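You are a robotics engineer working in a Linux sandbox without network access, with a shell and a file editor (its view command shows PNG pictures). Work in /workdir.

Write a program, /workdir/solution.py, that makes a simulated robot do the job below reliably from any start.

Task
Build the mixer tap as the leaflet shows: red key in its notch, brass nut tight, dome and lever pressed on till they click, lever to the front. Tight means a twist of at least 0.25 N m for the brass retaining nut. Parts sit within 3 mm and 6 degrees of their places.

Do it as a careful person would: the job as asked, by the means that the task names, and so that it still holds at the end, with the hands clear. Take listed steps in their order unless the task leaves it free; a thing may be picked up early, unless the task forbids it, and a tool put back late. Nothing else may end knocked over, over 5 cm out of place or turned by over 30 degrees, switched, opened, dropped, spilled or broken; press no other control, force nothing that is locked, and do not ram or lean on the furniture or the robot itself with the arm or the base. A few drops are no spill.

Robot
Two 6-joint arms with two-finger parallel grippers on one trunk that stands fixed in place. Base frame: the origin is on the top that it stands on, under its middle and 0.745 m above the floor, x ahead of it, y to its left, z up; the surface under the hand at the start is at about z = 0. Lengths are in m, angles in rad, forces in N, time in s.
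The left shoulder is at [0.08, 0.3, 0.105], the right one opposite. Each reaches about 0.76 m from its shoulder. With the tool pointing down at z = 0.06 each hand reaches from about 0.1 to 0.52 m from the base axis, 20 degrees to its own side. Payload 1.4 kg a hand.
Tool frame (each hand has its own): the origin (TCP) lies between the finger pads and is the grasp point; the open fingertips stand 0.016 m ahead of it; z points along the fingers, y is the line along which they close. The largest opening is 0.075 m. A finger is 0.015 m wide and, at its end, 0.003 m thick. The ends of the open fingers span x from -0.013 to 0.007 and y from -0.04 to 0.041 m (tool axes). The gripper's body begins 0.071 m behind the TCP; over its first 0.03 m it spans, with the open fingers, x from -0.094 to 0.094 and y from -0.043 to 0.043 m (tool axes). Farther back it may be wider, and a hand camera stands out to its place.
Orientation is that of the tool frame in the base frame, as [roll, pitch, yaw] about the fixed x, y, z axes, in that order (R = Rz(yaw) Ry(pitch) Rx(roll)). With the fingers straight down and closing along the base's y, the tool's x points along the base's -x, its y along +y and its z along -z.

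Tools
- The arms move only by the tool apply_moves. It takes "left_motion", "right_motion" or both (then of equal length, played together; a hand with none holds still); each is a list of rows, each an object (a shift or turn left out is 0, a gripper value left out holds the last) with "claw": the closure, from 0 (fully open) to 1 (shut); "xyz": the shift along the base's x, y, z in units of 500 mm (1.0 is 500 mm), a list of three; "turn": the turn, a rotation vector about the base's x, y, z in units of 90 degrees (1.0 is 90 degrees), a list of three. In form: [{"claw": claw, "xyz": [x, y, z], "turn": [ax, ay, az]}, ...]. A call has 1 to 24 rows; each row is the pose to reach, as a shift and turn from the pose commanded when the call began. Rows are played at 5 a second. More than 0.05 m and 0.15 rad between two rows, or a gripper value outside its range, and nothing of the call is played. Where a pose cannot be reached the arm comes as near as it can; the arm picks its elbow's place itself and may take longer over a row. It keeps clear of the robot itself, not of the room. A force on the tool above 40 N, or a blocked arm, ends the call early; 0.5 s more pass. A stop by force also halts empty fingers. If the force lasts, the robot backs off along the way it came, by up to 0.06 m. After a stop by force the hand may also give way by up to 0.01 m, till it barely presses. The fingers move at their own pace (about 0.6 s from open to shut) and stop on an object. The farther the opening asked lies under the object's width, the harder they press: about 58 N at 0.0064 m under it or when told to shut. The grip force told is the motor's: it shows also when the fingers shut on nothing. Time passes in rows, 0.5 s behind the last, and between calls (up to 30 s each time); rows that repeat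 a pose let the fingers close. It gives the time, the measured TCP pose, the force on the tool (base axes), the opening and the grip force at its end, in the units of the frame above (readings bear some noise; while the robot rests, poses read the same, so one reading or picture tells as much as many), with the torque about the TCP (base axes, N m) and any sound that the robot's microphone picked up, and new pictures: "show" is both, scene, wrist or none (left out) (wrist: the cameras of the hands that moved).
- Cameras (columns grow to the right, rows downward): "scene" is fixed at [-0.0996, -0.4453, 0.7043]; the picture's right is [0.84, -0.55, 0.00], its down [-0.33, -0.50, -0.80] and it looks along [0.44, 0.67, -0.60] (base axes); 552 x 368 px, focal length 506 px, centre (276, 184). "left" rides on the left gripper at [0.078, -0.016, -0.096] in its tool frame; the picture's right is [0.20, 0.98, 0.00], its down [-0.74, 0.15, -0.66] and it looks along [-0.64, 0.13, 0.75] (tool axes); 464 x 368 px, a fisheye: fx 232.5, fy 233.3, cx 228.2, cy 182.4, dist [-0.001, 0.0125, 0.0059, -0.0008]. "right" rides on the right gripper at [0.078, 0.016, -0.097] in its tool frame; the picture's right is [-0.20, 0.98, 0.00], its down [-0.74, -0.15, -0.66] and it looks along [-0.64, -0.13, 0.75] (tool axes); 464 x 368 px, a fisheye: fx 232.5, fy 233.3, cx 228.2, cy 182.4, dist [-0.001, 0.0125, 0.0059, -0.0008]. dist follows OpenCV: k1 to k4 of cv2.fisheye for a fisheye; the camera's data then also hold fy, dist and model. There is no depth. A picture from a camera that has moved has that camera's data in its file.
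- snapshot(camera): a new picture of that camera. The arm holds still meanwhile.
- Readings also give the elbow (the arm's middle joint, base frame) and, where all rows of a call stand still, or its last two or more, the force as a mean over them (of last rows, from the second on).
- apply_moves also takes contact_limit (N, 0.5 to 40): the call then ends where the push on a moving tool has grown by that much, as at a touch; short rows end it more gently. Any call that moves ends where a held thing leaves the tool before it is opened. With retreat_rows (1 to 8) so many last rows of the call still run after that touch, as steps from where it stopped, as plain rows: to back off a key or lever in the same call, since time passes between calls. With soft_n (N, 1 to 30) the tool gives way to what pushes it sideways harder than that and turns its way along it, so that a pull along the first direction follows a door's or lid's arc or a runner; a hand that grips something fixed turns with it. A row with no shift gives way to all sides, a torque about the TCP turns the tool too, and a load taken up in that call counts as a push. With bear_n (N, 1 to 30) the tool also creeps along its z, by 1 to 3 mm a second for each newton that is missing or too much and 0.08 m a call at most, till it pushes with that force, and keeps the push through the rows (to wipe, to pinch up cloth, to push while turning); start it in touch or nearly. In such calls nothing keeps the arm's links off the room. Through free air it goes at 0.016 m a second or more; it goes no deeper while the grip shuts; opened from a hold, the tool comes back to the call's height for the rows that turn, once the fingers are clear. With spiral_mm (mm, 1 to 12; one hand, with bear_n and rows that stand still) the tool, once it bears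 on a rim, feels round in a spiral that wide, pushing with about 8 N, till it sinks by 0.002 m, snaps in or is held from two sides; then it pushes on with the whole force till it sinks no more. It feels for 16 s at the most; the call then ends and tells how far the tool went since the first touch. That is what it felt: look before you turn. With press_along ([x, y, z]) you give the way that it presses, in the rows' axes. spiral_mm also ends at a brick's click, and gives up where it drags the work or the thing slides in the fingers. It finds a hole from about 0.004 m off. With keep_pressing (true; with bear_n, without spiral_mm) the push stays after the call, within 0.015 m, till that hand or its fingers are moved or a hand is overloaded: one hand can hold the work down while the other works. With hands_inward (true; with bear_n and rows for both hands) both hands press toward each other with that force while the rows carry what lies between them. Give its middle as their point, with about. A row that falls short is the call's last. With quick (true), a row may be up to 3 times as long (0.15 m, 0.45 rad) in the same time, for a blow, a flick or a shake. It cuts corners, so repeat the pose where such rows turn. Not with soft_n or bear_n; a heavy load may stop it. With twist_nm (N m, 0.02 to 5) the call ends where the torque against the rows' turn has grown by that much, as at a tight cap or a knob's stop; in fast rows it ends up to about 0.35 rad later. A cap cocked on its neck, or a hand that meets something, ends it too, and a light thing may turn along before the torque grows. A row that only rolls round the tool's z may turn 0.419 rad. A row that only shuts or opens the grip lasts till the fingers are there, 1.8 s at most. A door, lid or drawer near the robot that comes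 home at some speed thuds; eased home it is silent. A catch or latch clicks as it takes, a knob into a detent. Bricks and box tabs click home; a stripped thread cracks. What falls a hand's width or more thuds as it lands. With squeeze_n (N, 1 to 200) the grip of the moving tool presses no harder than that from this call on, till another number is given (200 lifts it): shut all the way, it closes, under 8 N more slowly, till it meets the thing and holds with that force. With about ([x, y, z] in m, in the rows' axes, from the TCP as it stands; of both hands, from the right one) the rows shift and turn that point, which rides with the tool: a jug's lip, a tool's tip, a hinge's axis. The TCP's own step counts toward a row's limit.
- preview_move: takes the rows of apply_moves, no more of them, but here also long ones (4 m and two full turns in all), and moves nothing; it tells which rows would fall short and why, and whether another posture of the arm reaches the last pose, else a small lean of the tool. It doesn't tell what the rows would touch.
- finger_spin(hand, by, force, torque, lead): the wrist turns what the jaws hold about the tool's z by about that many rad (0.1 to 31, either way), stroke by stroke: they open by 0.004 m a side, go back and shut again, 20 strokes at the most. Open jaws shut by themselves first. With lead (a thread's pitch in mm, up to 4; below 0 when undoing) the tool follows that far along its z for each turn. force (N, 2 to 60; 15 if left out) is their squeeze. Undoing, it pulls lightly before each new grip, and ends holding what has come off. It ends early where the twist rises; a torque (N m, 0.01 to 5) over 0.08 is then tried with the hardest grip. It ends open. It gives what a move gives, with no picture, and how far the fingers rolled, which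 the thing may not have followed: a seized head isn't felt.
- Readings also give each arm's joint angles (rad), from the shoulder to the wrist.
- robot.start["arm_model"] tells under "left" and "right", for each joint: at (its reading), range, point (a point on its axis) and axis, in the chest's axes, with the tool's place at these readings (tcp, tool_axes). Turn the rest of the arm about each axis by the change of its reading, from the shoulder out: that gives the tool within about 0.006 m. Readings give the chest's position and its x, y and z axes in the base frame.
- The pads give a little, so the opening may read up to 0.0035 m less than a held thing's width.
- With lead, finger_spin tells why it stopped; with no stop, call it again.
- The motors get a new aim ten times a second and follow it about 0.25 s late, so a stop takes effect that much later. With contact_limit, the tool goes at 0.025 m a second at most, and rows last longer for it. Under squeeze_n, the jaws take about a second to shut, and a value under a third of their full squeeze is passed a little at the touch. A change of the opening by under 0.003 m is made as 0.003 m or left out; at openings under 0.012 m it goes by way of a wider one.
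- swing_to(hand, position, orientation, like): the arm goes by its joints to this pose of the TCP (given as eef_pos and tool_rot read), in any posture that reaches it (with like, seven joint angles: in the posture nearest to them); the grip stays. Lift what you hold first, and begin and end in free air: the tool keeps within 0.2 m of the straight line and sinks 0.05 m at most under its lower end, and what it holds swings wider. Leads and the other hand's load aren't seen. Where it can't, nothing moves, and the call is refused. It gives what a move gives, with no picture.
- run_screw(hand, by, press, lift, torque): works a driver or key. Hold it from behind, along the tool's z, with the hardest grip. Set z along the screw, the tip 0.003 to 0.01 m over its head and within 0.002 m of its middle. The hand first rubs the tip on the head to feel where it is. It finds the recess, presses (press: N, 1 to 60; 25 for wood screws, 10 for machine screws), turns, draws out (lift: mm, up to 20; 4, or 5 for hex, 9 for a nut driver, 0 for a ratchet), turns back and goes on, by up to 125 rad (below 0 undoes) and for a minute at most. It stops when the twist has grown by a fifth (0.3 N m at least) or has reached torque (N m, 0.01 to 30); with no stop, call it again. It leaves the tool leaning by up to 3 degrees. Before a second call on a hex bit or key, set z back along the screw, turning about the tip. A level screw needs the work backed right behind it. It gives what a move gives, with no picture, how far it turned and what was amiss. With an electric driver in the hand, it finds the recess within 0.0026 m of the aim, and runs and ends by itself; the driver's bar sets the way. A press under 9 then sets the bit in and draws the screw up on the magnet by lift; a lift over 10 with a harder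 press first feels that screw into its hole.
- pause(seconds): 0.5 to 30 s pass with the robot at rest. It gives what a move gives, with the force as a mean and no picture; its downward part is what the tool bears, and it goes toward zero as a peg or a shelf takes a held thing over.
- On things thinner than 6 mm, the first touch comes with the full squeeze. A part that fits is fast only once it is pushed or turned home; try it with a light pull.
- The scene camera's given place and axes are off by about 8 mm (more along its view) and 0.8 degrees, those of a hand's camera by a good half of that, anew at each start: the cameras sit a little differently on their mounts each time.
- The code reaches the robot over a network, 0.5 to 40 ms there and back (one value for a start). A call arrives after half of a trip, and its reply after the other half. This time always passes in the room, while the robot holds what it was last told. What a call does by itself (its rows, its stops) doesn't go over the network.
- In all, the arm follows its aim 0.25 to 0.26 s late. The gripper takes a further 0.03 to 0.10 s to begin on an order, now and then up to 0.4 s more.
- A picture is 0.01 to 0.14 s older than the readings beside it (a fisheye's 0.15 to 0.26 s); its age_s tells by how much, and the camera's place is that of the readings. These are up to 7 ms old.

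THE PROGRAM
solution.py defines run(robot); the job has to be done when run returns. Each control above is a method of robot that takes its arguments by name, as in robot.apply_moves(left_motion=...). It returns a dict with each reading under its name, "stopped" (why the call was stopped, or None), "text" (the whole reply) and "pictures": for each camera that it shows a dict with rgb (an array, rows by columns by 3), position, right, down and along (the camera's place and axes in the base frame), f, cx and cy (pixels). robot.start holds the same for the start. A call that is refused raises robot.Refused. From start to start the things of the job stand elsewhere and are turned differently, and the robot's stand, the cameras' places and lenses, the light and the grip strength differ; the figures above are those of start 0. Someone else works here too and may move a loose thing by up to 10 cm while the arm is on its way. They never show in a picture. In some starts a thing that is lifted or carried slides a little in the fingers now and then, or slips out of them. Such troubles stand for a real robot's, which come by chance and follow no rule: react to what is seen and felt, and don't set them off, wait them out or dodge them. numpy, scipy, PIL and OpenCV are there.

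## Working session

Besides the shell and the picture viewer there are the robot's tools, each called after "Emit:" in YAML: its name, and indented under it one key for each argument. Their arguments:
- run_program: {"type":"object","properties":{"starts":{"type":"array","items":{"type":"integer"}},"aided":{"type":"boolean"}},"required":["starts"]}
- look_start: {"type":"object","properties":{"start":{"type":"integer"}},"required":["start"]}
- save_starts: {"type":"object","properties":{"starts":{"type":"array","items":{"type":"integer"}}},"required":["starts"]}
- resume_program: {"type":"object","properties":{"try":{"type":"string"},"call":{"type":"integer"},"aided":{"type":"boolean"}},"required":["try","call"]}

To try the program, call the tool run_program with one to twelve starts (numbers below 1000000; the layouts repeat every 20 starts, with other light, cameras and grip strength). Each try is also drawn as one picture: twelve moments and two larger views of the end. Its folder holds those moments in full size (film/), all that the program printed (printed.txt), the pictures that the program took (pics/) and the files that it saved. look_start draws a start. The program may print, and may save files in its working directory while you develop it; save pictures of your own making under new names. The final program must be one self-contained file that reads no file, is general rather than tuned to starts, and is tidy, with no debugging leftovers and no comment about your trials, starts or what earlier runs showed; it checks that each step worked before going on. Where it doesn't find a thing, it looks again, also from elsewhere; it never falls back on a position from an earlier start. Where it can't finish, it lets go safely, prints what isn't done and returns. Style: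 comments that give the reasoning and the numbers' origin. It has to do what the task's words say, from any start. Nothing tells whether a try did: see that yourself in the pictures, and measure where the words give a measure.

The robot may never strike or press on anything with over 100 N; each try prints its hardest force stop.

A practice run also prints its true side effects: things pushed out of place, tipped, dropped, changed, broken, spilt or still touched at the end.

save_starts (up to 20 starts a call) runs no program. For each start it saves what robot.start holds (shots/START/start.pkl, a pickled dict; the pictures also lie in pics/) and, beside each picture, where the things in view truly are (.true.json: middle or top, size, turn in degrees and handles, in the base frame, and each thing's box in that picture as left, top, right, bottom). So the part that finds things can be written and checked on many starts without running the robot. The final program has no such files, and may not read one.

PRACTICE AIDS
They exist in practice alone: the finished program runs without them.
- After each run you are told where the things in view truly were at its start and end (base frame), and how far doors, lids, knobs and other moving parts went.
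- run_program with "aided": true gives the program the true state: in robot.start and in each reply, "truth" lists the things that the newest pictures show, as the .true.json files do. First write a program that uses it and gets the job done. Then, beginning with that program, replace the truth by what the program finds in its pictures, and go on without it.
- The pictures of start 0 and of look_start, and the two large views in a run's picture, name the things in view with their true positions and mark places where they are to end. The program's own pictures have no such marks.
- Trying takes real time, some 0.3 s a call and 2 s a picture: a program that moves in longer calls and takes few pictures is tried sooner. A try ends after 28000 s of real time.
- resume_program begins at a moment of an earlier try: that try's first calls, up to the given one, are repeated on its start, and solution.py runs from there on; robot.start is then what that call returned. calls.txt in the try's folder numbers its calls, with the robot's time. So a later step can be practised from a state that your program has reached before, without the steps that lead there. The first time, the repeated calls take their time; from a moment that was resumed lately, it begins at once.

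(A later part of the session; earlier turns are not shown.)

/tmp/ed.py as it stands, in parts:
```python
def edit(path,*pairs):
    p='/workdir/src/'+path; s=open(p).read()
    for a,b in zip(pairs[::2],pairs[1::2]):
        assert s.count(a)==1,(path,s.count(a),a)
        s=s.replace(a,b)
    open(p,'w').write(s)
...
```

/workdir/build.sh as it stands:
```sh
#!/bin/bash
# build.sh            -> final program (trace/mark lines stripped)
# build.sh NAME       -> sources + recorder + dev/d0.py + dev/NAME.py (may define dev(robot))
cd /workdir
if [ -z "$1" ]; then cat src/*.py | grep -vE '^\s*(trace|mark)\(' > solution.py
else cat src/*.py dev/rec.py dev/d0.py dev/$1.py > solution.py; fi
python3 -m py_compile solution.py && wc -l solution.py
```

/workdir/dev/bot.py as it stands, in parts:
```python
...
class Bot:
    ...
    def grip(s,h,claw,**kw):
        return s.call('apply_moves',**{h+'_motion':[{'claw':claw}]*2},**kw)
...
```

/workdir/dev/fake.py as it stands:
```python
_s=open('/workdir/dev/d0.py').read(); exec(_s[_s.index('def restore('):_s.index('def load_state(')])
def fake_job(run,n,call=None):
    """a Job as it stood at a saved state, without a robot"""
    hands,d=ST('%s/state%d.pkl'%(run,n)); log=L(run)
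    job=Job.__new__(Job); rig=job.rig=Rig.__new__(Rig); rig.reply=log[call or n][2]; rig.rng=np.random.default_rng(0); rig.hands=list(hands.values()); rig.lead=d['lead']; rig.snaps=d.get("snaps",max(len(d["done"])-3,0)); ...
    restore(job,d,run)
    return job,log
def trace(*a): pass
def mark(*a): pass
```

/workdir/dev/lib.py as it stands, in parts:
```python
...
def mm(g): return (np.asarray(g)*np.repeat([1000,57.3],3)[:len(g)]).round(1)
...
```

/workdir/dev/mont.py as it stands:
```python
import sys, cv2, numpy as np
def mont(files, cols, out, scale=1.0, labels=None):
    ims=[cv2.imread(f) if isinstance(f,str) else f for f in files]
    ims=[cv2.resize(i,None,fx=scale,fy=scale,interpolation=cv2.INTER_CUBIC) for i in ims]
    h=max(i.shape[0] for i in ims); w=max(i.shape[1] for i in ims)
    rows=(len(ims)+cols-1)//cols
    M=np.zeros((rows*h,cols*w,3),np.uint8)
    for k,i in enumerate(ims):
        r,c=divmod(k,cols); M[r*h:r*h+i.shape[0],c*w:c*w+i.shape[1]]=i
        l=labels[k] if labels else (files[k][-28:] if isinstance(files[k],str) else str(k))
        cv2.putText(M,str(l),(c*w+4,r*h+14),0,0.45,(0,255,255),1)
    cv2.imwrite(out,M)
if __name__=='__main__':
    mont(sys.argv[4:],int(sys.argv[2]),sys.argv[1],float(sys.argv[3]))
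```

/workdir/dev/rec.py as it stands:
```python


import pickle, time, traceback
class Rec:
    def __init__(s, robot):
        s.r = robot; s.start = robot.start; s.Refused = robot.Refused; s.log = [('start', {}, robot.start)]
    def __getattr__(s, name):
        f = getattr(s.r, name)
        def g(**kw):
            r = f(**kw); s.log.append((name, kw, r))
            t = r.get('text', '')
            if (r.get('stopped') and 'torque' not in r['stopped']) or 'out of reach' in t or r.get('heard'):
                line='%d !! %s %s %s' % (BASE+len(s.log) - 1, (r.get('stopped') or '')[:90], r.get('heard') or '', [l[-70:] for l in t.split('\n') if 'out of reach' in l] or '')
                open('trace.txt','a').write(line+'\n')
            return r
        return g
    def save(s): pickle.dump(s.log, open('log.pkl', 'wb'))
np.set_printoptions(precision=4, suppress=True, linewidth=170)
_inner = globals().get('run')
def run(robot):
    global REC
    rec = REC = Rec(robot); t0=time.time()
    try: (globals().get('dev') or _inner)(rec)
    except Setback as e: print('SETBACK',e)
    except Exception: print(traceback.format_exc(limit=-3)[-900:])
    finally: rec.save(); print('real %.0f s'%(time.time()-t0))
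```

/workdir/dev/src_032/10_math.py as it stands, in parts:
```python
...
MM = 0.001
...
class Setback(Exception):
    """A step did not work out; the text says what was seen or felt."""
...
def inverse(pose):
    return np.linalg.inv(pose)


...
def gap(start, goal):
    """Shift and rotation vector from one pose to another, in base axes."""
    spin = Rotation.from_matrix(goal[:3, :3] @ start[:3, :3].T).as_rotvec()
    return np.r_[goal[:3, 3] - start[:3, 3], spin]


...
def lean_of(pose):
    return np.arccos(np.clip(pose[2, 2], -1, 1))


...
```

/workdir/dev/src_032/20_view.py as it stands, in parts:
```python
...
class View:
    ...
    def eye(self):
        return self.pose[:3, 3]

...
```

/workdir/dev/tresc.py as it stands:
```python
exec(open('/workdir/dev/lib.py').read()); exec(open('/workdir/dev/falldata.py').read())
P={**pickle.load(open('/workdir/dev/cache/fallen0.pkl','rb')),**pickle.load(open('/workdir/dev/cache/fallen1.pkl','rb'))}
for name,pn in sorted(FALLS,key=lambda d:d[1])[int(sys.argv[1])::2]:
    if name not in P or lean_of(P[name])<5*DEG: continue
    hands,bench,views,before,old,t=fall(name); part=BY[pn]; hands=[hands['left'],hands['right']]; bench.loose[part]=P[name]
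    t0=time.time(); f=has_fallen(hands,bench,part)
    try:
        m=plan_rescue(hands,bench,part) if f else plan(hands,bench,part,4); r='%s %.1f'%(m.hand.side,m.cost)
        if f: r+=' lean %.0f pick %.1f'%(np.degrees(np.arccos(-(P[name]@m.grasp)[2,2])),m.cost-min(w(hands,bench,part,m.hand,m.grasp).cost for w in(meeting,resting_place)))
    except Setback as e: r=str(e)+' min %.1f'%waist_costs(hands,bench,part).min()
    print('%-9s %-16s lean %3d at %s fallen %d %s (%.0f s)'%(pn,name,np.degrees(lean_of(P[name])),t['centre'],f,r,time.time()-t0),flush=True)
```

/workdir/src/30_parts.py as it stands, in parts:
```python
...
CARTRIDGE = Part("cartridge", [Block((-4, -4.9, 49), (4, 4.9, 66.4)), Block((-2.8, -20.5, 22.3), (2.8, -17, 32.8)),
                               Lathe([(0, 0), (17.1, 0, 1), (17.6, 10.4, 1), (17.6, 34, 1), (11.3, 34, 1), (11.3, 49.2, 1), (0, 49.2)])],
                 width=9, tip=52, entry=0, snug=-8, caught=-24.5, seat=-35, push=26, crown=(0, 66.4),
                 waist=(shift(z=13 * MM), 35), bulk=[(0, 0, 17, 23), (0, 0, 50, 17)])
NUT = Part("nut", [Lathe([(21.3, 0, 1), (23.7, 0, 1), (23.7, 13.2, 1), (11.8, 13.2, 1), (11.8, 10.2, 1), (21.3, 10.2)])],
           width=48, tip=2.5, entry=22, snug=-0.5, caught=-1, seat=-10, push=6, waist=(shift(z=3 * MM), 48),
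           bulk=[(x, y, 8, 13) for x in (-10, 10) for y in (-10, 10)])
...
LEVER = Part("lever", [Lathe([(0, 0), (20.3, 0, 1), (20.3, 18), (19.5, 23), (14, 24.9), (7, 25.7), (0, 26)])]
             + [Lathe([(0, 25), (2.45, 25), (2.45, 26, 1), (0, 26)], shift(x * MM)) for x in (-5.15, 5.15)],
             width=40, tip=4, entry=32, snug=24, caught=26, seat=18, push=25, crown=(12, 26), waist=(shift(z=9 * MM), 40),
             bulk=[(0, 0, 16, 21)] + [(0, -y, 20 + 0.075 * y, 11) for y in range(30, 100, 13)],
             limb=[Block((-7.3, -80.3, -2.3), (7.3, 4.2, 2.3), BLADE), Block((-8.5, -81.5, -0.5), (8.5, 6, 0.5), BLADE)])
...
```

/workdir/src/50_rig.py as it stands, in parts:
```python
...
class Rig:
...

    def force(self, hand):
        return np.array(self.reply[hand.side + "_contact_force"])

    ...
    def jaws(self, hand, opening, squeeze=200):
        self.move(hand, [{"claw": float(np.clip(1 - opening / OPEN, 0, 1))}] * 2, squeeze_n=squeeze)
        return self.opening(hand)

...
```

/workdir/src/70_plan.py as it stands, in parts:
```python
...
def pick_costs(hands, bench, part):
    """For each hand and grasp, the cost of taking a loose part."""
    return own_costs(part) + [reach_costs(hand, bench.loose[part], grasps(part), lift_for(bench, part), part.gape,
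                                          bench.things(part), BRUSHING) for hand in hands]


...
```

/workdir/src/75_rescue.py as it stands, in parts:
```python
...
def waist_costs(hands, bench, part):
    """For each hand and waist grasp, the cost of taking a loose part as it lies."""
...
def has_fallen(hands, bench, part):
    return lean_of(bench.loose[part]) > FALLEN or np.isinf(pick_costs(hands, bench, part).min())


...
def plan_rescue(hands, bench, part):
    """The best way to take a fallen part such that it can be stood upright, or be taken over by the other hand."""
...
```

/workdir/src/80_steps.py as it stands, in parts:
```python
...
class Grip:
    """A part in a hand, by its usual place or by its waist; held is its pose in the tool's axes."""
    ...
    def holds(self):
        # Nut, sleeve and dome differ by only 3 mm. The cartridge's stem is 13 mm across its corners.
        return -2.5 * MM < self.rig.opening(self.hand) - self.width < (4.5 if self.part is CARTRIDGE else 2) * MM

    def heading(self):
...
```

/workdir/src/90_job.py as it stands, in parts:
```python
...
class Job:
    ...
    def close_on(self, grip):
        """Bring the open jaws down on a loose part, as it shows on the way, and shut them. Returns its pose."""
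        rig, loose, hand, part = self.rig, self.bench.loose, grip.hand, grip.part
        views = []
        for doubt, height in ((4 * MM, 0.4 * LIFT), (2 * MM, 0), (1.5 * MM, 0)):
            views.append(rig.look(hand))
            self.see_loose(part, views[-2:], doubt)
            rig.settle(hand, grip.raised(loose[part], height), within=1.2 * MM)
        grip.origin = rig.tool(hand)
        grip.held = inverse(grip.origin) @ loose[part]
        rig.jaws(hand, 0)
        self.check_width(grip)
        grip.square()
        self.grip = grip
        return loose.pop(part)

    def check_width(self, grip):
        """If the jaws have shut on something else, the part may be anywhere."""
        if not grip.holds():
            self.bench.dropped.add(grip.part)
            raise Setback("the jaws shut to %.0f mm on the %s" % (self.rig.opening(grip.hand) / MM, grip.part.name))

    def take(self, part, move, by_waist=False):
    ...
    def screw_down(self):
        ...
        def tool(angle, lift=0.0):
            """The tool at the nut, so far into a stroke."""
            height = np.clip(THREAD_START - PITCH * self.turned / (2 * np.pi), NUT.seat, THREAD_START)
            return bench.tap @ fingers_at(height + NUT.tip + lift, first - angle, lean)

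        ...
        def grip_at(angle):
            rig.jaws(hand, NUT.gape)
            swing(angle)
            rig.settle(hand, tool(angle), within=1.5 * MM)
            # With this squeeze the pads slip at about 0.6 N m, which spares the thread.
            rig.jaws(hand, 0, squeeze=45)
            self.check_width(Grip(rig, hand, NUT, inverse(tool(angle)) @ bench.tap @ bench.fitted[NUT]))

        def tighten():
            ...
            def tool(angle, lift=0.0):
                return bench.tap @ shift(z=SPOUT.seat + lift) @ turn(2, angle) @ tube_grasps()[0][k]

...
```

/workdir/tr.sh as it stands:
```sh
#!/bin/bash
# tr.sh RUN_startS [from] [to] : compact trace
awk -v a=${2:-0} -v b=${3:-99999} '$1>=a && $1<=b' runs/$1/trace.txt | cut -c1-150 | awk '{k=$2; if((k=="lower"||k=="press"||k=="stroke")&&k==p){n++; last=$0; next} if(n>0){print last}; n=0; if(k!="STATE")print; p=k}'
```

```bash
cd /workdir && cat > /tmp/e.py <<'E'
exec(open('/workdir/dev/ed.py').read())
edit('80_steps.py','''        # Nut, sleeve and dome differ by only 3 mm. The cartridge's stem is 13 mm across its corners.
        return -2.5 * MM < self.rig.opening(self.hand) - self.width < (4.5 if self.part is CARTRIDGE else 2) * MM
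''','''        return self.rig.holds(self.hand, self.width)
''')
edit('50_rig.py','''    def force(self, hand):''','''    def holds(self, hand, width):
        # Nut, sleeve and dome differ by only 3 mm. The cartridge's stem may be caught across its corners, 13 mm.
        return width - 2.5 * MM < self.opening(hand) < max(width + 2 * MM, 13.5 * MM)

    def force(self, hand):''')
edit('90_job.py','''        rig.jaws(hand, 0)
        self.check_width(grip)
''','''        self.shut_on(hand, part, grip.width)
''','''    def check_width(self, grip):
        """If the jaws have shut on something else, the part may be anywhere."""
        if not grip.holds():
            self.bench.dropped.add(grip.part)
            raise Setback("the jaws shut to %.0f mm on the %s" % (self.rig.opening(grip.hand) / MM, grip.part.name))
''','''    def shut_on(self, hand, part, width, squeeze=200):
        """Shut the jaws on a part. If they meet something else, it may be anywhere."""
        opening = self.rig.jaws(hand, 0, squeeze)
        if not self.rig.holds(hand, width):
            self.bench.dropped.add(part)
            raise Setback("the jaws shut to %.0f mm on the %s" % (opening / MM, part.name))
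''','''            rig.jaws(hand, 0, squeeze=45)
            self.check_width(Grip(rig, hand, NUT, inverse(tool(angle)) @ bench.tap @ bench.fitted[NUT]))
''','''            self.shut_on(hand, NUT, NUT.width, squeeze=45)
''')
E
python3 /tmp/e.py; cat > /tmp/f.py <<'E'
import glob,pickle,numpy as np,collections
W=collections.defaultdict(list)
for f in glob.glob('/workdir/runs/0[23][1278]*/log.pkl'):
    if not any(k in f for k in('027','031','032')): continue
    log=pickle.load(open(f,'rb'))
    for n,kw,r in log[1:]:
        for h in('left','right'):
            rows=kw.get(h+'_motion')
            if rows and rows[0].get('claw')==1.0: W[kw.get('squeeze_n')].append(round(r[h+'_gripper_width']*1000,1))
for k,v in W.items(): print(k,sorted(collections.Counter(v).items()))
E
python3 /tmp/f.py; (OMP_NUM_THREADS=1 python3 dev/tresc.py 0 > /tmp/o0 2>&1 & OMP_NUM_THREADS=1 python3 dev/tresc.py 1 > /tmp/o1 2>&1; wait); cat /tmp/o0 /tmp/o1 | sort
```

```text
200 [(7.8, 4), (7.9, 3), (8.0, 5), (8.1, 1), (8.2, 6), (9.7, 1), (9.8, 1), (9.9, 9), (10.0, 2), (10.1, 6), (10.2, 4), (10.4, 2), (18.9, 1), (19.5, 3), (33.1, 1), (33.5, 1), (33.8, 1), (39.0, 1), (39.6, 1), (39.7, 7), (39.8, 19), (39.9, 10), (40.0, 8), (40.1, 1), (47.1, 1), (47.2, 2), (47.3, 2), (47.4, 2), (47.5, 1), (47.6, 3), (47.7, 3), (47.8, 4), (47.9, 9), (48.0, 3), (48.2, 3), (48.3, 1), (50.7, 3), (50.8, 5), (51.0, 3), (51.2, 2), (51.3, 6), (51.4, 4), (51.5, 13), (51.6, 5), (51.7, 1), (53.8, 1), (53.9, 1), (54.0, 2), (54.1, 4), (54.2, 3), (54.3, 1), (54.4, 9), (54.5, 4), (54.6, 7), (54.7, 1)]
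8 [(20.7, 1), (20.8, 4), (20.9, 3), (21.0, 4), (21.1, 3), (21.2, 5), (21.3, 1), (21.6, 2)]
45 [(21.8, 1), (47.3, 5), (47.4, 16), (47.5, 10), (47.6, 34), (47.7, 27), (47.8, 26), (47.9, 41), (48.0, 81), (48.1, 55), (48.2, 44), (48.3, 62), (48.4, 7), (48.5, 7)]
                                                                                                        ~~~~~~~~~~~^^^^^^^^^^^^^^^^^^^^
                                                                                                        ~~~~~~~~~~~^^^^^^^^^^^^^^^^^^^^
                      ~~~~~~~~~~~^^^^^^^^^^^^^^^^^^^^^^^^^^^^^^^^^^^^^^^^^^^^^^^^^^^^^^^^^^^^^^^^^^^^^^^^^^^^^^^^^^^^^^^^^^^^^^
                      ~~~~~~~~~~~^^^^^^^^^^^^^^^^^^^^^^^^^^^^^^^^^^^^^^^^^^^^^^^^^^^^^^^^^^^^^^^^^^^^^^^^^^^^^^^^^^^^^^^^^^^^^^
                   ^^^^^^^^^^^^^
                   ^^^^^^^^^^^^^
      ~~~~~~~~~~~^^^^^^^^^^^^^^^^^^
      ~~~~~~~~~~~^^^^^^^^^^^^^^^^^^
    costs = strain(hand, tools[0], tools[-1])
    costs = strain(hand, tools[0], tools[-1])
    for failure in hand.failures:
    for failure in hand.failures:
    m=plan_rescue(hands,bench,part) if f else plan(hands,bench,part,4); r='%s %.1f'%(m.hand.side,m.cost)
    m=plan_rescue(hands,bench,part) if f else plan(hands,bench,part,4); r='%s %.1f'%(m.hand.side,m.cost)
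    picks = [Move(cost, hand, tool, None) for hand, tools, costs in best_few(hands, waist_grasps(part), waist_costs(hands, bench, part))
    picks = [Move(cost, hand, tool, None) for hand, tools, costs in best_few(hands, waist_grasps(part), waist_costs(hands, bench, part))
    return awkward + [reach_costs(hand, level, tools, lift_for(bench, part), part.waist_width + GAPE, bench.things(), BRUSHING)
    return awkward + [reach_costs(hand, level, tools, lift_for(bench, part), part.waist_width + GAPE, bench.things(), BRUSHING)
  File "/workdir/dev/tresc.py", line 8, in <module>
  File "/workdir/dev/tresc.py", line 8, in <module>
  File "/workdir/src/70_plan.py", line 68, in strain
  File "/workdir/src/70_plan.py", line 68, in strain
  File "/workdir/src/70_plan.py", line 77, in reach_costs
  File "/workdir/src/70_plan.py", line 77, in reach_costs
  File "/workdir/src/75_rescue.py", line 58, in waist_costs
  File "/workdir/src/75_rescue.py", line 58, in waist_costs
  File "/workdir/src/75_rescue.py", line 73, in plan_rescue
  File "/workdir/src/75_rescue.py", line 73, in plan_rescue
AttributeError: 'Hand' object has no attribute 'failures'
AttributeError: 'Hand' object has no attribute 'failures'
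Traceback (most recent call last):
Traceback (most recent call last):
```

```bash
cd /workdir && echo 'Hand.failures=()' >> dev/lib.py; (OMP_NUM_THREADS=1 python3 dev/tresc.py 0 > /tmp/o0 2>&1 & OMP_NUM_THREADS=1 python3 dev/tresc.py 1 > /tmp/o1 2>&1; wait); cat /tmp/o0 /tmp/o1 | sort; ./tr.sh 032_start36 585 700 | grep -v "find [cdn]" | head -20; cat > /tmp/f.py <<'E'
exec(open('/workdir/dev/lib.py').read()); exec(open('/workdir/dev/fake.py').read())
run='032_start36'
for n in [int(l.split()[0]) for l in open('/workdir/runs/%s/trace.txt'%run) if 'STATE located' in l][-7:-4]:
    job,_=fake_job(run,n); b=job.bench; H=job.rig.hands; t=time.time()
    print(n,mm(gap(np.eye(4),b.loose[LEVER])),np.degrees(lean_of(b.loose[LEVER])),has_fallen(H,b,LEVER),pick_costs(H,b,LEVER).min(),waist_costs(H,b,LEVER).min())
    try: m=plan_rescue(H,b,LEVER); print(m.hand.side,m.cost,[w(H,b,LEVER,m.hand,m.grasp).cost for w in(meeting,resting_place)],time.time()-t)
    except Setback as e: print(e)
E
python3 /tmp/f.py
```

```text
cartridge 029_start0_88    lean  69 at [0.319, 0.026, 0.035] fallen 1 left 2.0 lean 18 pick 1.2 (2 s)
cartridge 029_start10_76   lean  88 at [0.394, -0.293, 0.025] fallen 1 right 0.9 lean 17 pick 0.7 (1 s)
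cartridge 029_start13_80   lean  89 at [0.516, 0.002, 0.025] fallen 1 right 8.0 lean 14 pick 7.3 (2 s)
cartridge 029_start14_89   lean  87 at [0.495, -0.008, 0.026] fallen 1 right 3.5 lean 22 pick 3.1 (1 s)
cartridge 029_start15_78   lean  93 at [0.536, -0.124, 0.017] fallen 1 right 17.5 lean 41 pick 17.0 (1 s)
cartridge 029_start16_78   lean  89 at [0.455, 0.125, 0.025] fallen 1 left 2.9 lean 26 pick 2.5 (1 s)
cartridge 029_start17_77   lean  93 at [0.298, -0.275, 0.025] fallen 1 right 30.8 lean 32 pick 30.2 (1 s)
cartridge 029_start4_76    lean  87 at [0.467, -0.434, 0.028] fallen 1 right 1.4 lean 17 pick 1.1 (1 s)
cartridge 031_start27      lean  85 at [0.491, -0.036, 0.028] fallen 1 right 13.0 lean 39 pick 12.7 (1 s)
dome      029_start10_135  lean 172 at [0.371, -0.163, 0.025] fallen 1 right 4.7 lean 20 pick 0.8 (1 s)
dome      029_start13_181  lean 172 at [0.259, -0.11, 0.023] fallen 1 right 3.3 lean 17 pick 0.5 (1 s)
dome      029_start14_186  lean 179 at [0.359, -0.105, 0.023] fallen 1 right 4.4 lean 15 pick 0.7 (1 s)
dome      029_start15_172  lean  63 at [0.054, -0.052, 0.022] fallen 1 right 9.9 lean 41 pick 6.6 (1 s)
dome      029_start16_171  lean 158 at [0.476, 0.01, 0.027] fallen 1 left 8.0 lean 36 pick 3.7 (1 s)
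dome      029_start17_167  lean  10 at [0.486, -0.331, 0.015] fallen 0 right 1.7 (0 s)
lever     029_start0_138   lean 175 at [0.358, 0.199, 0.053] fallen 1 left 6.1 lean 11 pick 2.9 (1 s)
lever     029_start13_128  lean 176 at [0.282, 0.096, 0.053] fallen 1 left 4.6 lean 11 pick 0.8 (3 s)
lever     029_start14_138  lean  21 at [0.219, -0.087, 0.015] fallen 0 left 2.0 (0 s)
lever     029_start16_125  lean  17 at [0.27, 0.038, 0.018] fallen 1 left 40.7 lean 17 pick 38.3 (1 s)
lever     029_start4_122   lean 161 at [0.279, -0.429, 0.025] fallen 1 right 5.0 lean 14 pick 0.7 (1 s)
nut       029_start10_183  lean  29 at [0.366, -0.093, 0.05] fallen 0 right 1.2 (0 s)
nut       029_start16_222  lean 174 at [0.412, 0.101, 0.016] fallen 1 left 5.9 lean 18 pick 2.4 (1 s)
spout     027_start0       lean  91 at [0.36, 0.395, 0.054] fallen 1 left 1.6 lean 18 pick 0.8 (1 s)
spout     029_start10_229  lean  22 at [0.382, 0.239, 0.038] fallen 0 left 5.3 (0 s)
spout     029_start13_275  lean  89 at [0.303, 0.238, 0.045] fallen 1 left 4.0 lean 24 pick 2.8 (1 s)
spout     029_start14_273  lean  89 at [0.4, 0.168, 0.054] fallen 1 left 8.7 lean 11 pick 2.6 (7 s)
spout     029_start15_264  lean  15 at [0.294, 0.295, 0.038] fallen 0 left 1.2 (0 s)
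spout     029_start16_274  lean  89 at [0.334, 0.417, 0.036] fallen 1 left 5.7 lean 16 pick 0.7 (5 s)
spout     029_start17_254  lean  18 at [0.439, 0.067, 0.034] fallen 0 right 2.9 (0 s)
spout     029_start2_262   lean  17 at [0.428, 0.213, 0.036] fallen 0 left 0.6 (0 s)
spout     029_start4_262   lean  92 at [0.421, 0.029, 0.029] fallen 1 right 4.1 lean 20 pick 2.2 (2 s)
spout     029_start7_271   lean  90 at [0.293, 0.044, 0.057] fallen 1 left 1.8 lean 21 pick 0.6 (2 s)
spout     031_start20      lean  92 at [0.471, 0.358, 0.028] fallen 1 left 7.9 lean 14 pick 2.6 (5 s)
586 see lever [-0.1 0.1 0.5 0 0 0] 0.45 T([0.26, -0.021, 0.025], -90.0, 0, 0.009)
589 held [-1.1 -0.1 0.3 0.2 0.7 0.1] 0.52 T([0.259, -0.019, 0.068], -90.0, 2, 0.051)
590 !!  thud 
590 DROP lever 5 9
590 setback dropped on purpose
621 tap [331.2 187.1 144.6 -0.2 -0.2 -90.6] 0.48
621 find lever [329.3 81.7 54.3 37.6 -16.9 -43.9] 0.58 1.00 T([0.299, 0.053, 0.04], -45.0, 41, -0.012)
633 find lever [267.2 48.2 42.7 99.9 -53.2 98.2] 0.19 1.00 T([0.299, 0.053, 0.04], -45.0, 41, -0.012)
637 find lever [287.1 56.3 24.9 -84.6 91.9 -114.7] 0.20 1.00 T([0.299, 0.053, 0.04], -45.0, 41, -0.012)
641 find lever [287.1 56.3 24.9 -84.6 91.9 -114.7] 0.20 1.00 T([0.299, 0.053, 0.04], -45.0, 41, -0.012)
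646 find lever [287.1 56.3 24.9 -84.6 91.9 -114.7] 0.20 1.00 T([0.299, 0.053, 0.04], -45.0, 41, -0.012)
649 find lever [287.1 56.3 24.9 -84.6 91.9 -114.7] 0.20 1.00 T([0.299, 0.053, 0.04], -45.0, 41, -0.012)
649 setback no hand can get at the lever where it lies
679 tap [331.1 187 144.8 -0.2 -0.2 -90.6] 0.48
679 find lever [328.6 82.3 55.1 38.3 -15.7 -43.3] 0.55 1.00 T([0.299, 0.053, 0.04], -45.0, 41, -0.012)
691 find lever [285.4 34.4 13.6 -53.9 61.1 76.1] 0.18 1.00 T([0.299, 0.053, 0.04], -45.0, 41, -0.012)
694 find lever [285.4 34.4 13.6 -53.9 61.1 76.1] 0.18 1.00 T([0.299, 0.053, 0.04], -45.0, 41, -0.012)
697 find lever [285.4 34.4 13.6 -53.9 61.1 76.1] 0.18 1.00 T([0.299, 0.053, 0.04], -45.0, 41, -0.012)
578 [301.6 -19.6  12.9  -0.   -0.  -90.7] 0.0 False 0.4275756743668349 0.7772291754983423
right 3.562304074381122 [inf, np.float64(2.7850748988827796)] 1.7936475276947021
649 [329.3  81.7  54.3  37.6 -16.9 -43.9] 40.18732620635328 True 0.9577711243060651 1.8864613298600672
left 5.161918171650334 [inf, np.float64(3.2754568417902665)] 1.7642080783843994
705 [328.6  82.3  55.1  38.3 -15.7 -43.3] 40.40261287497708 True 1.2021537626228598 1.9968539331102324
right 4.963824951782089 [inf, np.float64(2.966971018671857)] 1.0900681018829346
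```

```bash
cd /workdir && ./build.sh && python3 dev/undef.py solution.py
```

```text
2535 solution.py
unbound {}
attrs {'grasp': (2120, 'move')}
unused []
```

Emit:
run_program:
  starts: [44,45,46,47,48,49,50,51,52,53]

```text
start 44: the program ran to its end; ended at 1008 s after 611 calls; force stops 0; side effects: none; picture: runs/033_start44/film.png
truly, at the start (base frame, m): granite offcut with the tap body middle [0.282, -0.167, 0.078], turned 127.0 degrees; swivel spout middle [0.421, 0.133, 0.037], turned -175.0 degrees; tap cartridge middle [0.391, -0.394, 0.043], turned -91.0 degrees; brass retaining nut middle [0.409, -0.471, 0.016], turned -155.0 degrees; chrome dome middle [0.292, -0.483, 0.023], turned -91.0 degrees; tap lever middle [0.282, -0.393, 0.025], turned -91.0 degrees
truly, at the end (base frame, m): granite offcut with the tap body middle [0.282, -0.167, 0.078], turned 127.0 degrees; swivel spout middle [0.312, -0.145, 0.114], turned 127.0 degrees; chrome dome middle [0.246, -0.194, 0.144], turned -23.0 degrees; tap lever middle [0.279, -0.17, 0.177], turned 127.0 degrees; tap kit board middle [0.325, -0.183, 0.032], turned -91.0 degrees; mixer tap leaflet middle [0.608, -0.251, 0.133], turned -90.0 degrees
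Setback: stopped in row 3 (right hand): the held thing left the tool
Setback: the lever does not sit as it should
The tap is built.

start 45: the program ran to its end; ended at 839 s after 529 calls; force stops 0; side effects: none; picture: runs/033_start45/film.png
truly, at the start (base frame, m): granite offcut with the tap body middle [0.323, 0.041, 0.078], turned -2.0 degrees; swivel spout middle [0.455, 0.331, 0.036], turned 79.0 degrees; tap cartridge middle [0.448, -0.11, 0.043], turned -119.0 degrees; brass retaining nut middle [0.455, -0.24, 0.016], turned -90.0 degrees; chrome dome middle [0.349, -0.222, 0.023], turned -25.0 degrees; tap lever middle [0.344, -0.15, 0.025], turned -90.0 degrees; tap kit board middle [0.385, 0.06, 0.032], turned -90.0 degrees; mixer tap leaflet middle [0.643, 0.06, 0.133], turned -90.0 degrees
truly, at the end (base frame, m): granite offcut with the tap body middle [0.324, 0.041, 0.078], turned -3.0 degrees; swivel spout middle [0.322, 0.004, 0.113], turned -2.0 degrees; tap cartridge middle [0.326, 0.084, 0.143], turned -4.0 degrees; chrome dome middle [0.326, 0.086, 0.144], turned 96.0 degrees; tap lever middle [0.325, 0.045, 0.177], turned -1.0 degrees
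Setback: stopped in row 3 (left hand): the held thing left the tool
Setback: the dome has slipped too far in the fingers
The tap is built.

start 46: the program ran to its end; ended at 1355 s after 735 calls; force stops 0; side effects: tap lever was dropped, not set down; tap spout was dropped, not set down; picture: runs/033_start46/film.png
truly, at the start (base frame, m): granite offcut with the tap body middle [0.341, 0.111, 0.078], turned -45.0 degrees; swivel spout middle [0.329, 0.413, 0.037], turned -169.0 degrees; tap cartridge middle [0.43, -0.085, 0.043], turned 102.0 degrees; brass retaining nut middle [0.443, -0.18, 0.016], turned -24.0 degrees; chrome dome middle [0.336, -0.198, 0.023], turned -91.0 degrees; tap lever middle [0.326, -0.108, 0.025], turned -91.0 degrees; tap kit board middle [0.369, 0.102, 0.032], turned -91.0 degrees; mixer tap leaflet middle [0.647, 0.077, 0.133], turned -90.0 degrees
truly, at the end (base frame, m): granite offcut with the tap body middle [0.342, 0.111, 0.078], turned -45.0 degrees; swivel spout middle [0.317, 0.084, 0.113], turned -44.0 degrees; chrome dome middle [0.374, 0.142, 0.144], turned -61.0 degrees; tap lever middle [0.346, 0.113, 0.177], turned -44.0 degrees
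Setback: stopped in row 2 (left hand): the held thing left the tool
Setback: stopped in row 6 (left hand): the held thing left the tool
Setback: the cartridge is not where it was
Setback: stopped in row 7 (left hand): the held thing left the tool
The tap is built.

start 47: the program ran to its end; ended at 1012 s after 618 calls; force stops 0; side effects: none; picture: runs/033_start47/film.png
truly, at the start (base frame, m): granite offcut with the tap body middle [0.369, 0.087, 0.078], turned 8.0 degrees; swivel spout middle [0.369, 0.49, 0.037], turned 94.0 degrees; tap cartridge middle [0.433, -0.043, 0.043], turned -88.0 degrees; brass retaining nut middle [0.445, -0.112, 0.016], turned 36.0 degrees; chrome dome middle [0.338, -0.137, 0.023], turned -88.0 degrees; tap lever middle [0.324, -0.047, 0.025], turned -88.0 degrees; tap kit board middle [0.357, 0.164, 0.032], turned -88.0 degrees; mixer tap leaflet middle [0.644, 0.157, 0.133], turned -89.0 degrees
truly, at the end (base frame, m): granite offcut with the tap body middle [0.369, 0.087, 0.078], turned 8.0 degrees; swivel spout middle [0.374, 0.051, 0.113], turned 8.0 degrees; chrome dome middle [0.363, 0.131, 0.143], turned -79.0 degrees; tap lever middle [0.368, 0.091, 0.177], turned 7.0 degrees; tap kit board middle [0.357, 0.164, 0.032], turned -88.0 degrees
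Setback: stopped in row 1 (left hand): the held thing left the tool
Setback: the lever is not where it was
Setback: the tap is not where it was
The tap is built.

start 48: the program ran to its end; ended at 1183 s after 629 calls; force stops 0; side effects: none; picture: runs/033_start48/film.png
truly, at the start (base frame, m): granite offcut with the tap body middle [0.378, 0.163, 0.078], turned -15.0 degrees; swivel spout middle [0.455, 0.445, 0.037], turned 12.0 degrees; tap cartridge middle [0.453, 0.0, 0.043], turned -90.0 degrees; brass retaining nut middle [0.455, -0.09, 0.016], turned -90.0 degrees; chrome dome middle [0.355, -0.09, 0.023], turned -90.0 degrees; tap lever middle [0.344, 0.0, 0.025], turned -90.0 degrees; tap kit board middle [0.385, 0.21, 0.032], turned -90.0 degrees; mixer tap leaflet middle [0.65, 0.157, 0.133], turned -88.0 degrees
truly, at the end (base frame, m): granite offcut with the tap body middle [0.378, 0.163, 0.078], turned -16.0 degrees; swivel spout middle [0.37, 0.127, 0.113], turned -15.0 degrees; chrome dome middle [0.39, 0.206, 0.144], turned -61.0 degrees; tap lever middle [0.379, 0.166, 0.177], turned -16.0 degrees; tap kit board middle [0.385, 0.21, 0.032], turned -90.0 degrees
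Setback: the cartridge is not where it was
Setback: the lever is not where it was
Setback: the lever is not where it was
The tap is built.

start 49: the program ran to its end; ended at 767 s after 440 calls; force stops 0; side effects: none; picture: runs/033_start49/film.png
truly, at the start (base frame, m): granite offcut with the tap body middle [0.277, 0.183, 0.078], turned 106.0 degrees; swivel spout middle [0.376, 0.501, 0.037], turned -170.0 degrees; tap cartridge middle [0.442, 0.015, 0.043], turned 70.0 degrees; brass retaining nut middle [0.411, -0.069, 0.016], turned 135.0 degrees; chrome dome middle [0.305, -0.09, 0.023], turned -90.0 degrees; tap lever middle [0.287, -0.017, 0.025], turned -80.0 degrees; tap kit board middle [0.335, 0.21, 0.032], turned -90.0 degrees; mixer tap leaflet middle [0.595, 0.17, 0.133], turned -90.0 degrees
truly, at the end (base frame, m): granite offcut with the tap body middle [0.277, 0.182, 0.078], turned 107.0 degrees; swivel spout middle [0.312, 0.194, 0.113], turned 107.0 degrees; chrome dome middle [0.234, 0.17, 0.144], turned -67.0 degrees; tap lever middle [0.273, 0.182, 0.177], turned 107.0 degrees; tap kit board middle [0.335, 0.21, 0.032], turned -90.0 degrees
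Setback: the lever does not sit as it should
The tap is built.

start 50: the program ran to its end; ended at 600 s after 422 calls; force stops 0; side effects: none; picture: runs/033_start50/film.png
truly, at the start (base frame, m): granite offcut with the tap body middle [0.335, -0.018, 0.078], turned 166.0 degrees; swivel spout middle [0.367, 0.243, 0.043], turned 60.0 degrees; tap cartridge middle [0.321, -0.167, 0.045], turned 6.0 degrees; brass retaining nut middle [0.453, -0.326, 0.016], turned -18.0 degrees; chrome dome middle [0.339, -0.346, 0.023], turned -90.0 degrees; tap lever middle [0.388, -0.227, 0.025], turned 88.0 degrees; tap kit board middle [0.368, -0.046, 0.032], turned -90.0 degrees; mixer tap leaflet middle [0.657, 0.006, 0.133], turned -90.0 degrees; busbar comb middle [0.181, 0.295, -0.267], turned -90.0 degrees; neutral bar middle [0.18, -0.255, -0.263], turned -90.0 degrees
truly, at the end (base frame, m): granite offcut with the tap body middle [0.335, -0.017, 0.078], turned 166.0 degrees; swivel spout middle [0.345, 0.018, 0.113], turned 165.0 degrees; chrome dome middle [0.324, -0.061, 0.144], turned -35.0 degrees; tap lever middle [0.334, -0.021, 0.177], turned 167.0 degrees
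The tap is built.

start 51: the program ran to its end; ended at 658 s after 445 calls; force stops 0; side effects: none; picture: runs/033_start51/film.png
truly, at the start (base frame, m): granite offcut with the tap body middle [0.36, 0.171, 0.078], turned -90.0 degrees; swivel spout middle [0.371, 0.429, 0.037], turned 27.0 degrees; tap cartridge middle [0.495, 0.051, 0.043], turned 54.0 degrees; brass retaining nut middle [0.447, -0.13, 0.016], turned -90.0 degrees; chrome dome middle [0.347, -0.129, 0.023], turned -90.0 degrees; tap lever middle [0.337, -0.039, 0.025], turned -90.0 degrees; tap kit board middle [0.38, 0.171, 0.032], turned -90.0 degrees; mixer tap leaflet middle [0.65, 0.158, 0.133], turned -89.0 degrees
truly, at the end (base frame, m): granite offcut with the tap body middle [0.36, 0.171, 0.078], turned -90.0 degrees; swivel spout middle [0.323, 0.168, 0.113], turned -88.0 degrees; chrome dome middle [0.405, 0.17, 0.144], turned -61.0 degrees; tap lever middle [0.364, 0.17, 0.177], turned -90.0 degrees; tap kit board middle [0.38, 0.171, 0.032], turned -90.0 degrees
The tap is built.

start 52: the program ran to its end; ended at 845 s after 556 calls; force stops 0; side effects: none; picture: runs/033_start52/film.png
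truly, at the start (base frame, m): granite offcut with the tap body middle [0.338, 0.143, 0.078], turned 55.0 degrees; swivel spout middle [0.403, 0.449, 0.034], turned -146.0 degrees; tap cartridge middle [0.484, -0.055, 0.043], turned 170.0 degrees; brass retaining nut middle [0.455, -0.223, 0.016], turned -171.0 degrees; chrome dome middle [0.34, -0.212, 0.023], turned -89.0 degrees; tap lever middle [0.338, -0.086, 0.025], turned -83.0 degrees; tap kit board middle [0.365, 0.088, 0.032], turned -89.0 degrees; mixer tap leaflet middle [0.653, 0.062, 0.133], turned -90.0 degrees
truly, at the end (base frame, m): granite offcut with the tap body middle [0.339, 0.142, 0.078], turned 55.0 degrees; swivel spout middle [0.37, 0.122, 0.113], turned 56.0 degrees; chrome dome middle [0.302, 0.168, 0.144], turned -10.0 degrees; tap lever middle [0.336, 0.144, 0.177], turned 55.0 degrees
Setback: the cartridge is not where it was
The tap is built.

start 53: the program ran to its end; ended at 587 s after 421 calls; force stops 0; side effects: none; picture: runs/033_start53/film.png
truly, at the start (base frame, m): granite offcut with the tap body middle [0.367, 0.14, 0.078], turned -168.0 degrees; swivel spout middle [0.317, 0.454, 0.037], turned -83.0 degrees; tap cartridge middle [0.467, -0.014, 0.043], turned -171.0 degrees; brass retaining nut middle [0.419, -0.154, 0.016], turned -92.0 degrees; chrome dome middle [0.326, -0.13, 0.023], turned -114.0 degrees; tap lever middle [0.312, -0.06, 0.025], turned -92.0 degrees; tap kit board middle [0.36, 0.148, 0.032], turned -92.0 degrees; mixer tap leaflet middle [0.658, 0.179, 0.133], turned -90.0 degrees
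truly, at the end (base frame, m): granite offcut with the tap body middle [0.367, 0.139, 0.078], turned -168.0 degrees; swivel spout middle [0.361, 0.175, 0.113], turned -170.0 degrees; chrome dome middle [0.376, 0.095, 0.144], turned -87.0 degrees; tap lever middle [0.367, 0.135, 0.177], turned -168.0 degrees; tap kit board middle [0.36, 0.148, 0.032], turned -92.0 degrees
The tap is built.
```

View /workdir/runs/033_start46/film.png

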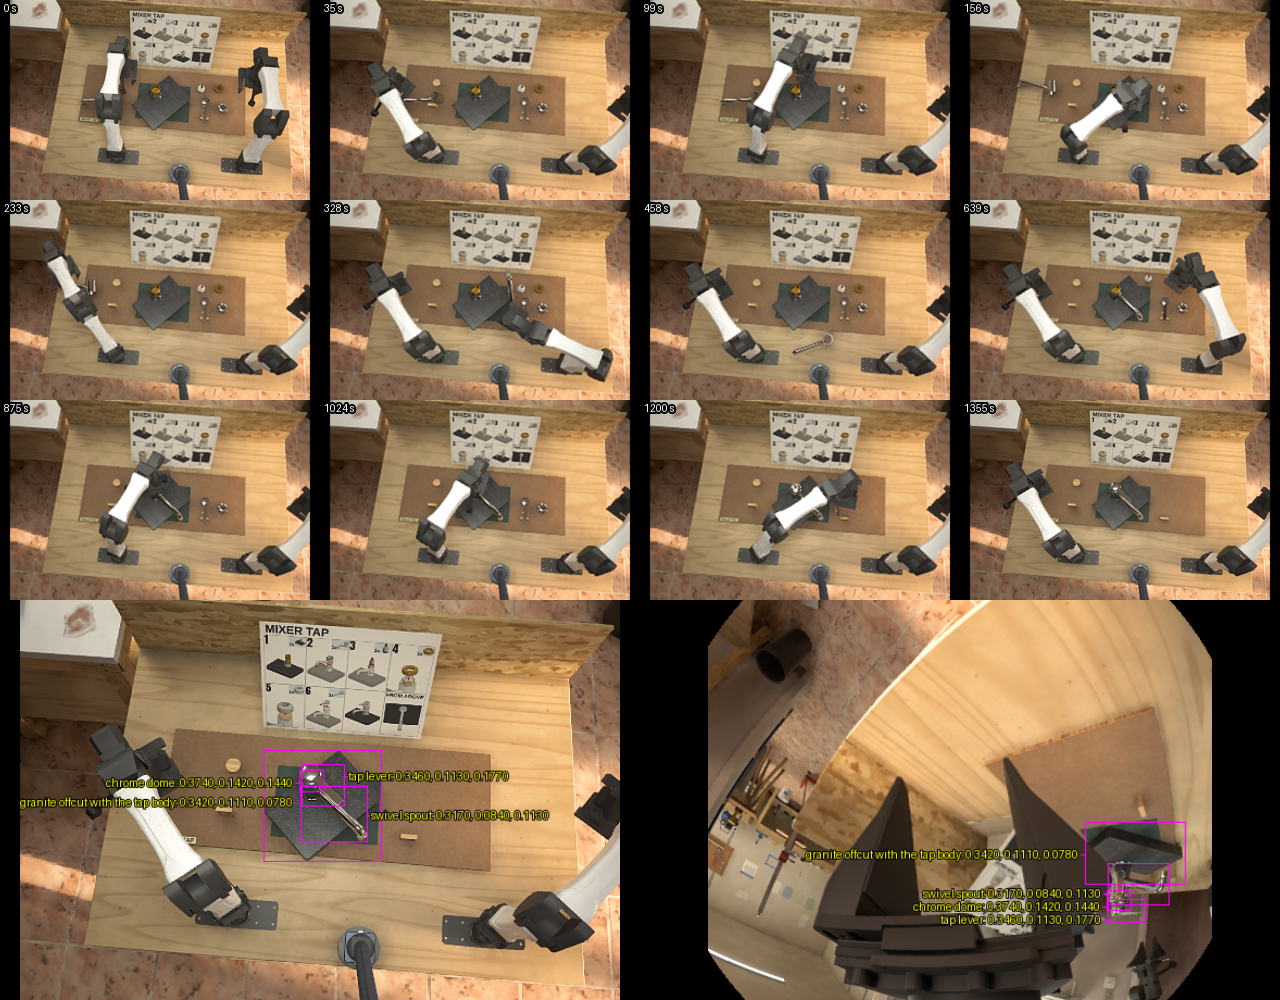

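```bash
cd /workdir; cp solution.py dev/final_033.py; cp -r src dev/src_033; ls runs/033_start46 runs/033_start46/film; ls runs/033_start46/pics | wc -l; grep -n -i "left the tool\|thud" runs/033_start46/calls.txt | head; sed -n 1,5p runs/033_start46/calls.txt | cut -c1-250
```

```text
runs/033_start46:
calls.txt
film
film.png
pics
printed.txt
solution.py

runs/033_start46/film:
00_0s.png
01_35s.png
02_99s.png
03_156s.png
04_233s.png
05_328s.png
06_458s.png
07_639s.png
08_875s.png
09_1024s.png
10_1200s.png
11_1355s.png
312
1 1.8 s apply_moves
2 4.3 s apply_moves
3 6.0 s apply_moves
4 8.5 s apply_moves
5 9.4 s apply_moves
```

```bash
cd /workdir && python3 - <<'E'
import cv2,numpy as np,glob
ims=[]
for s in (44,45,47,48,49,50,51,52,53):
    f=sorted(glob.glob('runs/033_start%d/film/*.png'%s))[-1]; im=cv2.imread(f); 
    im=cv2.resize(im,(552,368)); cv2.putText(im,str(s),(8,24),0,0.8,(0,255,0),2); ims.append(im)
cv2.imwrite('viz/end033.png',np.vstack([np.hstack(ims[k:k+3]) for k in (0,3,6)]))
E
cmp solution.py runs/033_start46/solution.py && echo same
```

```text
same
```

View /workdir/viz/end033.png

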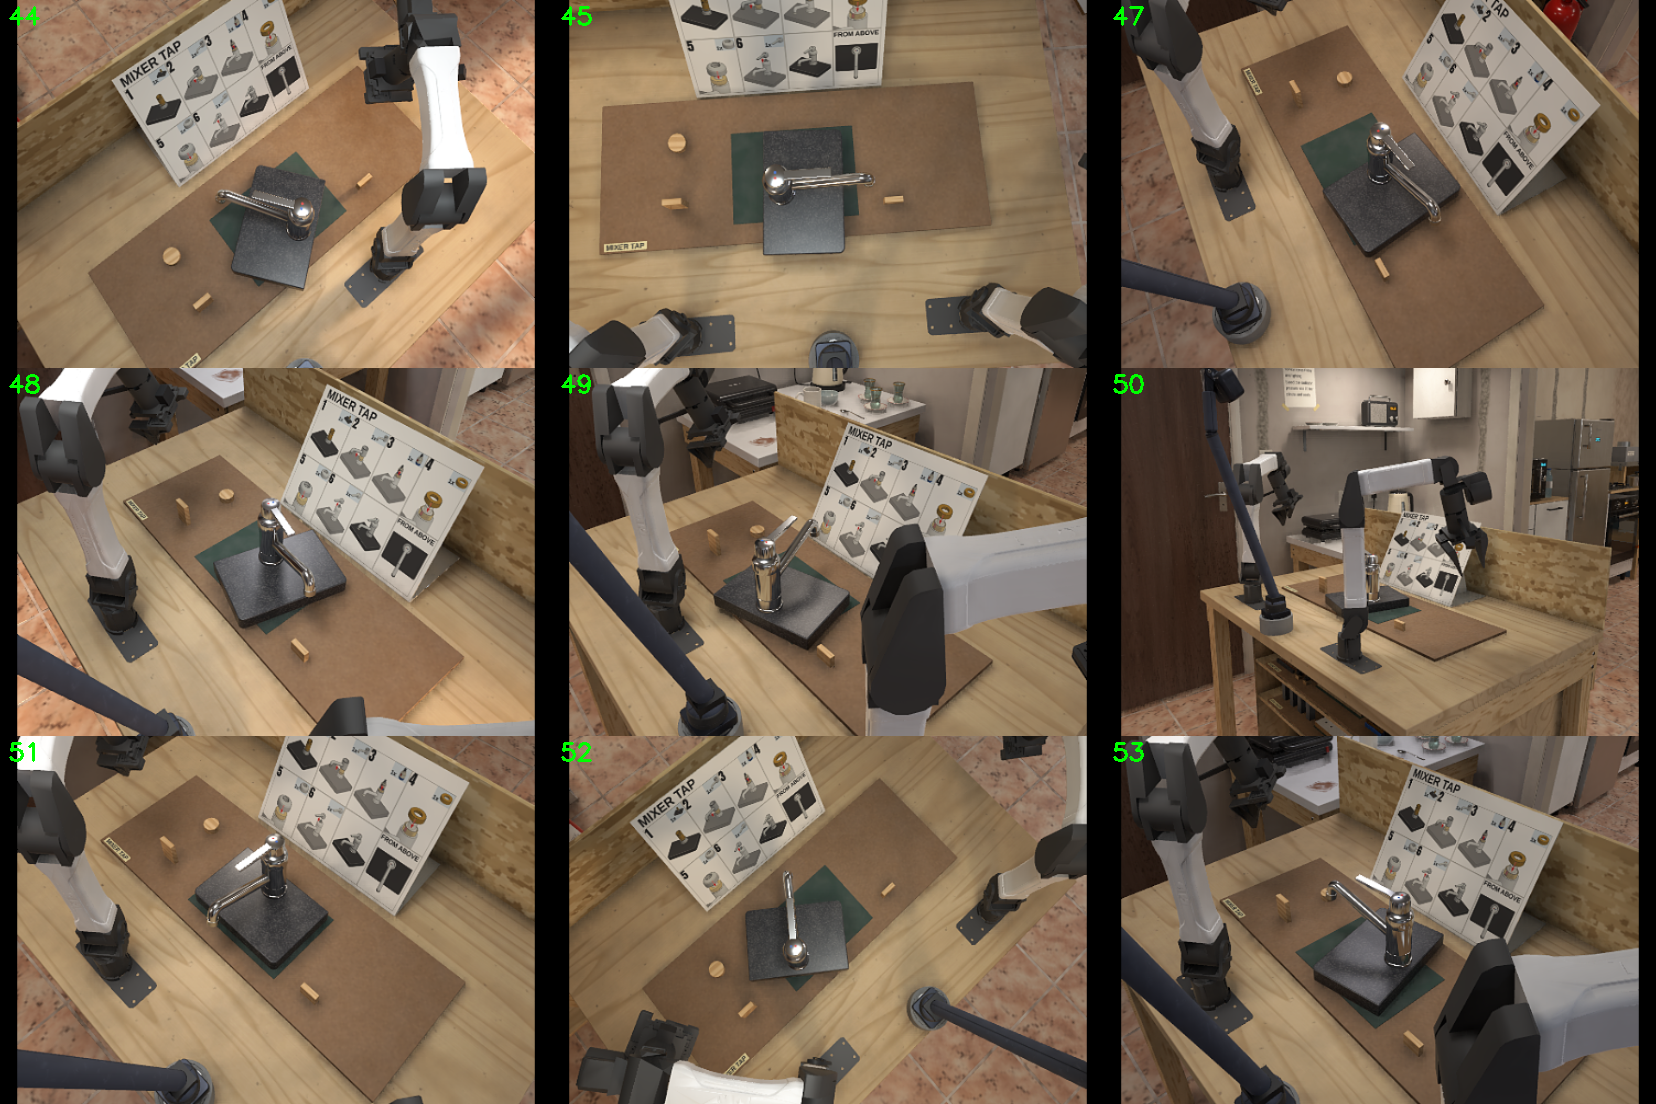

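```bash
cd /workdir && ./build.sh full
```

```text
2646 solution.py
```

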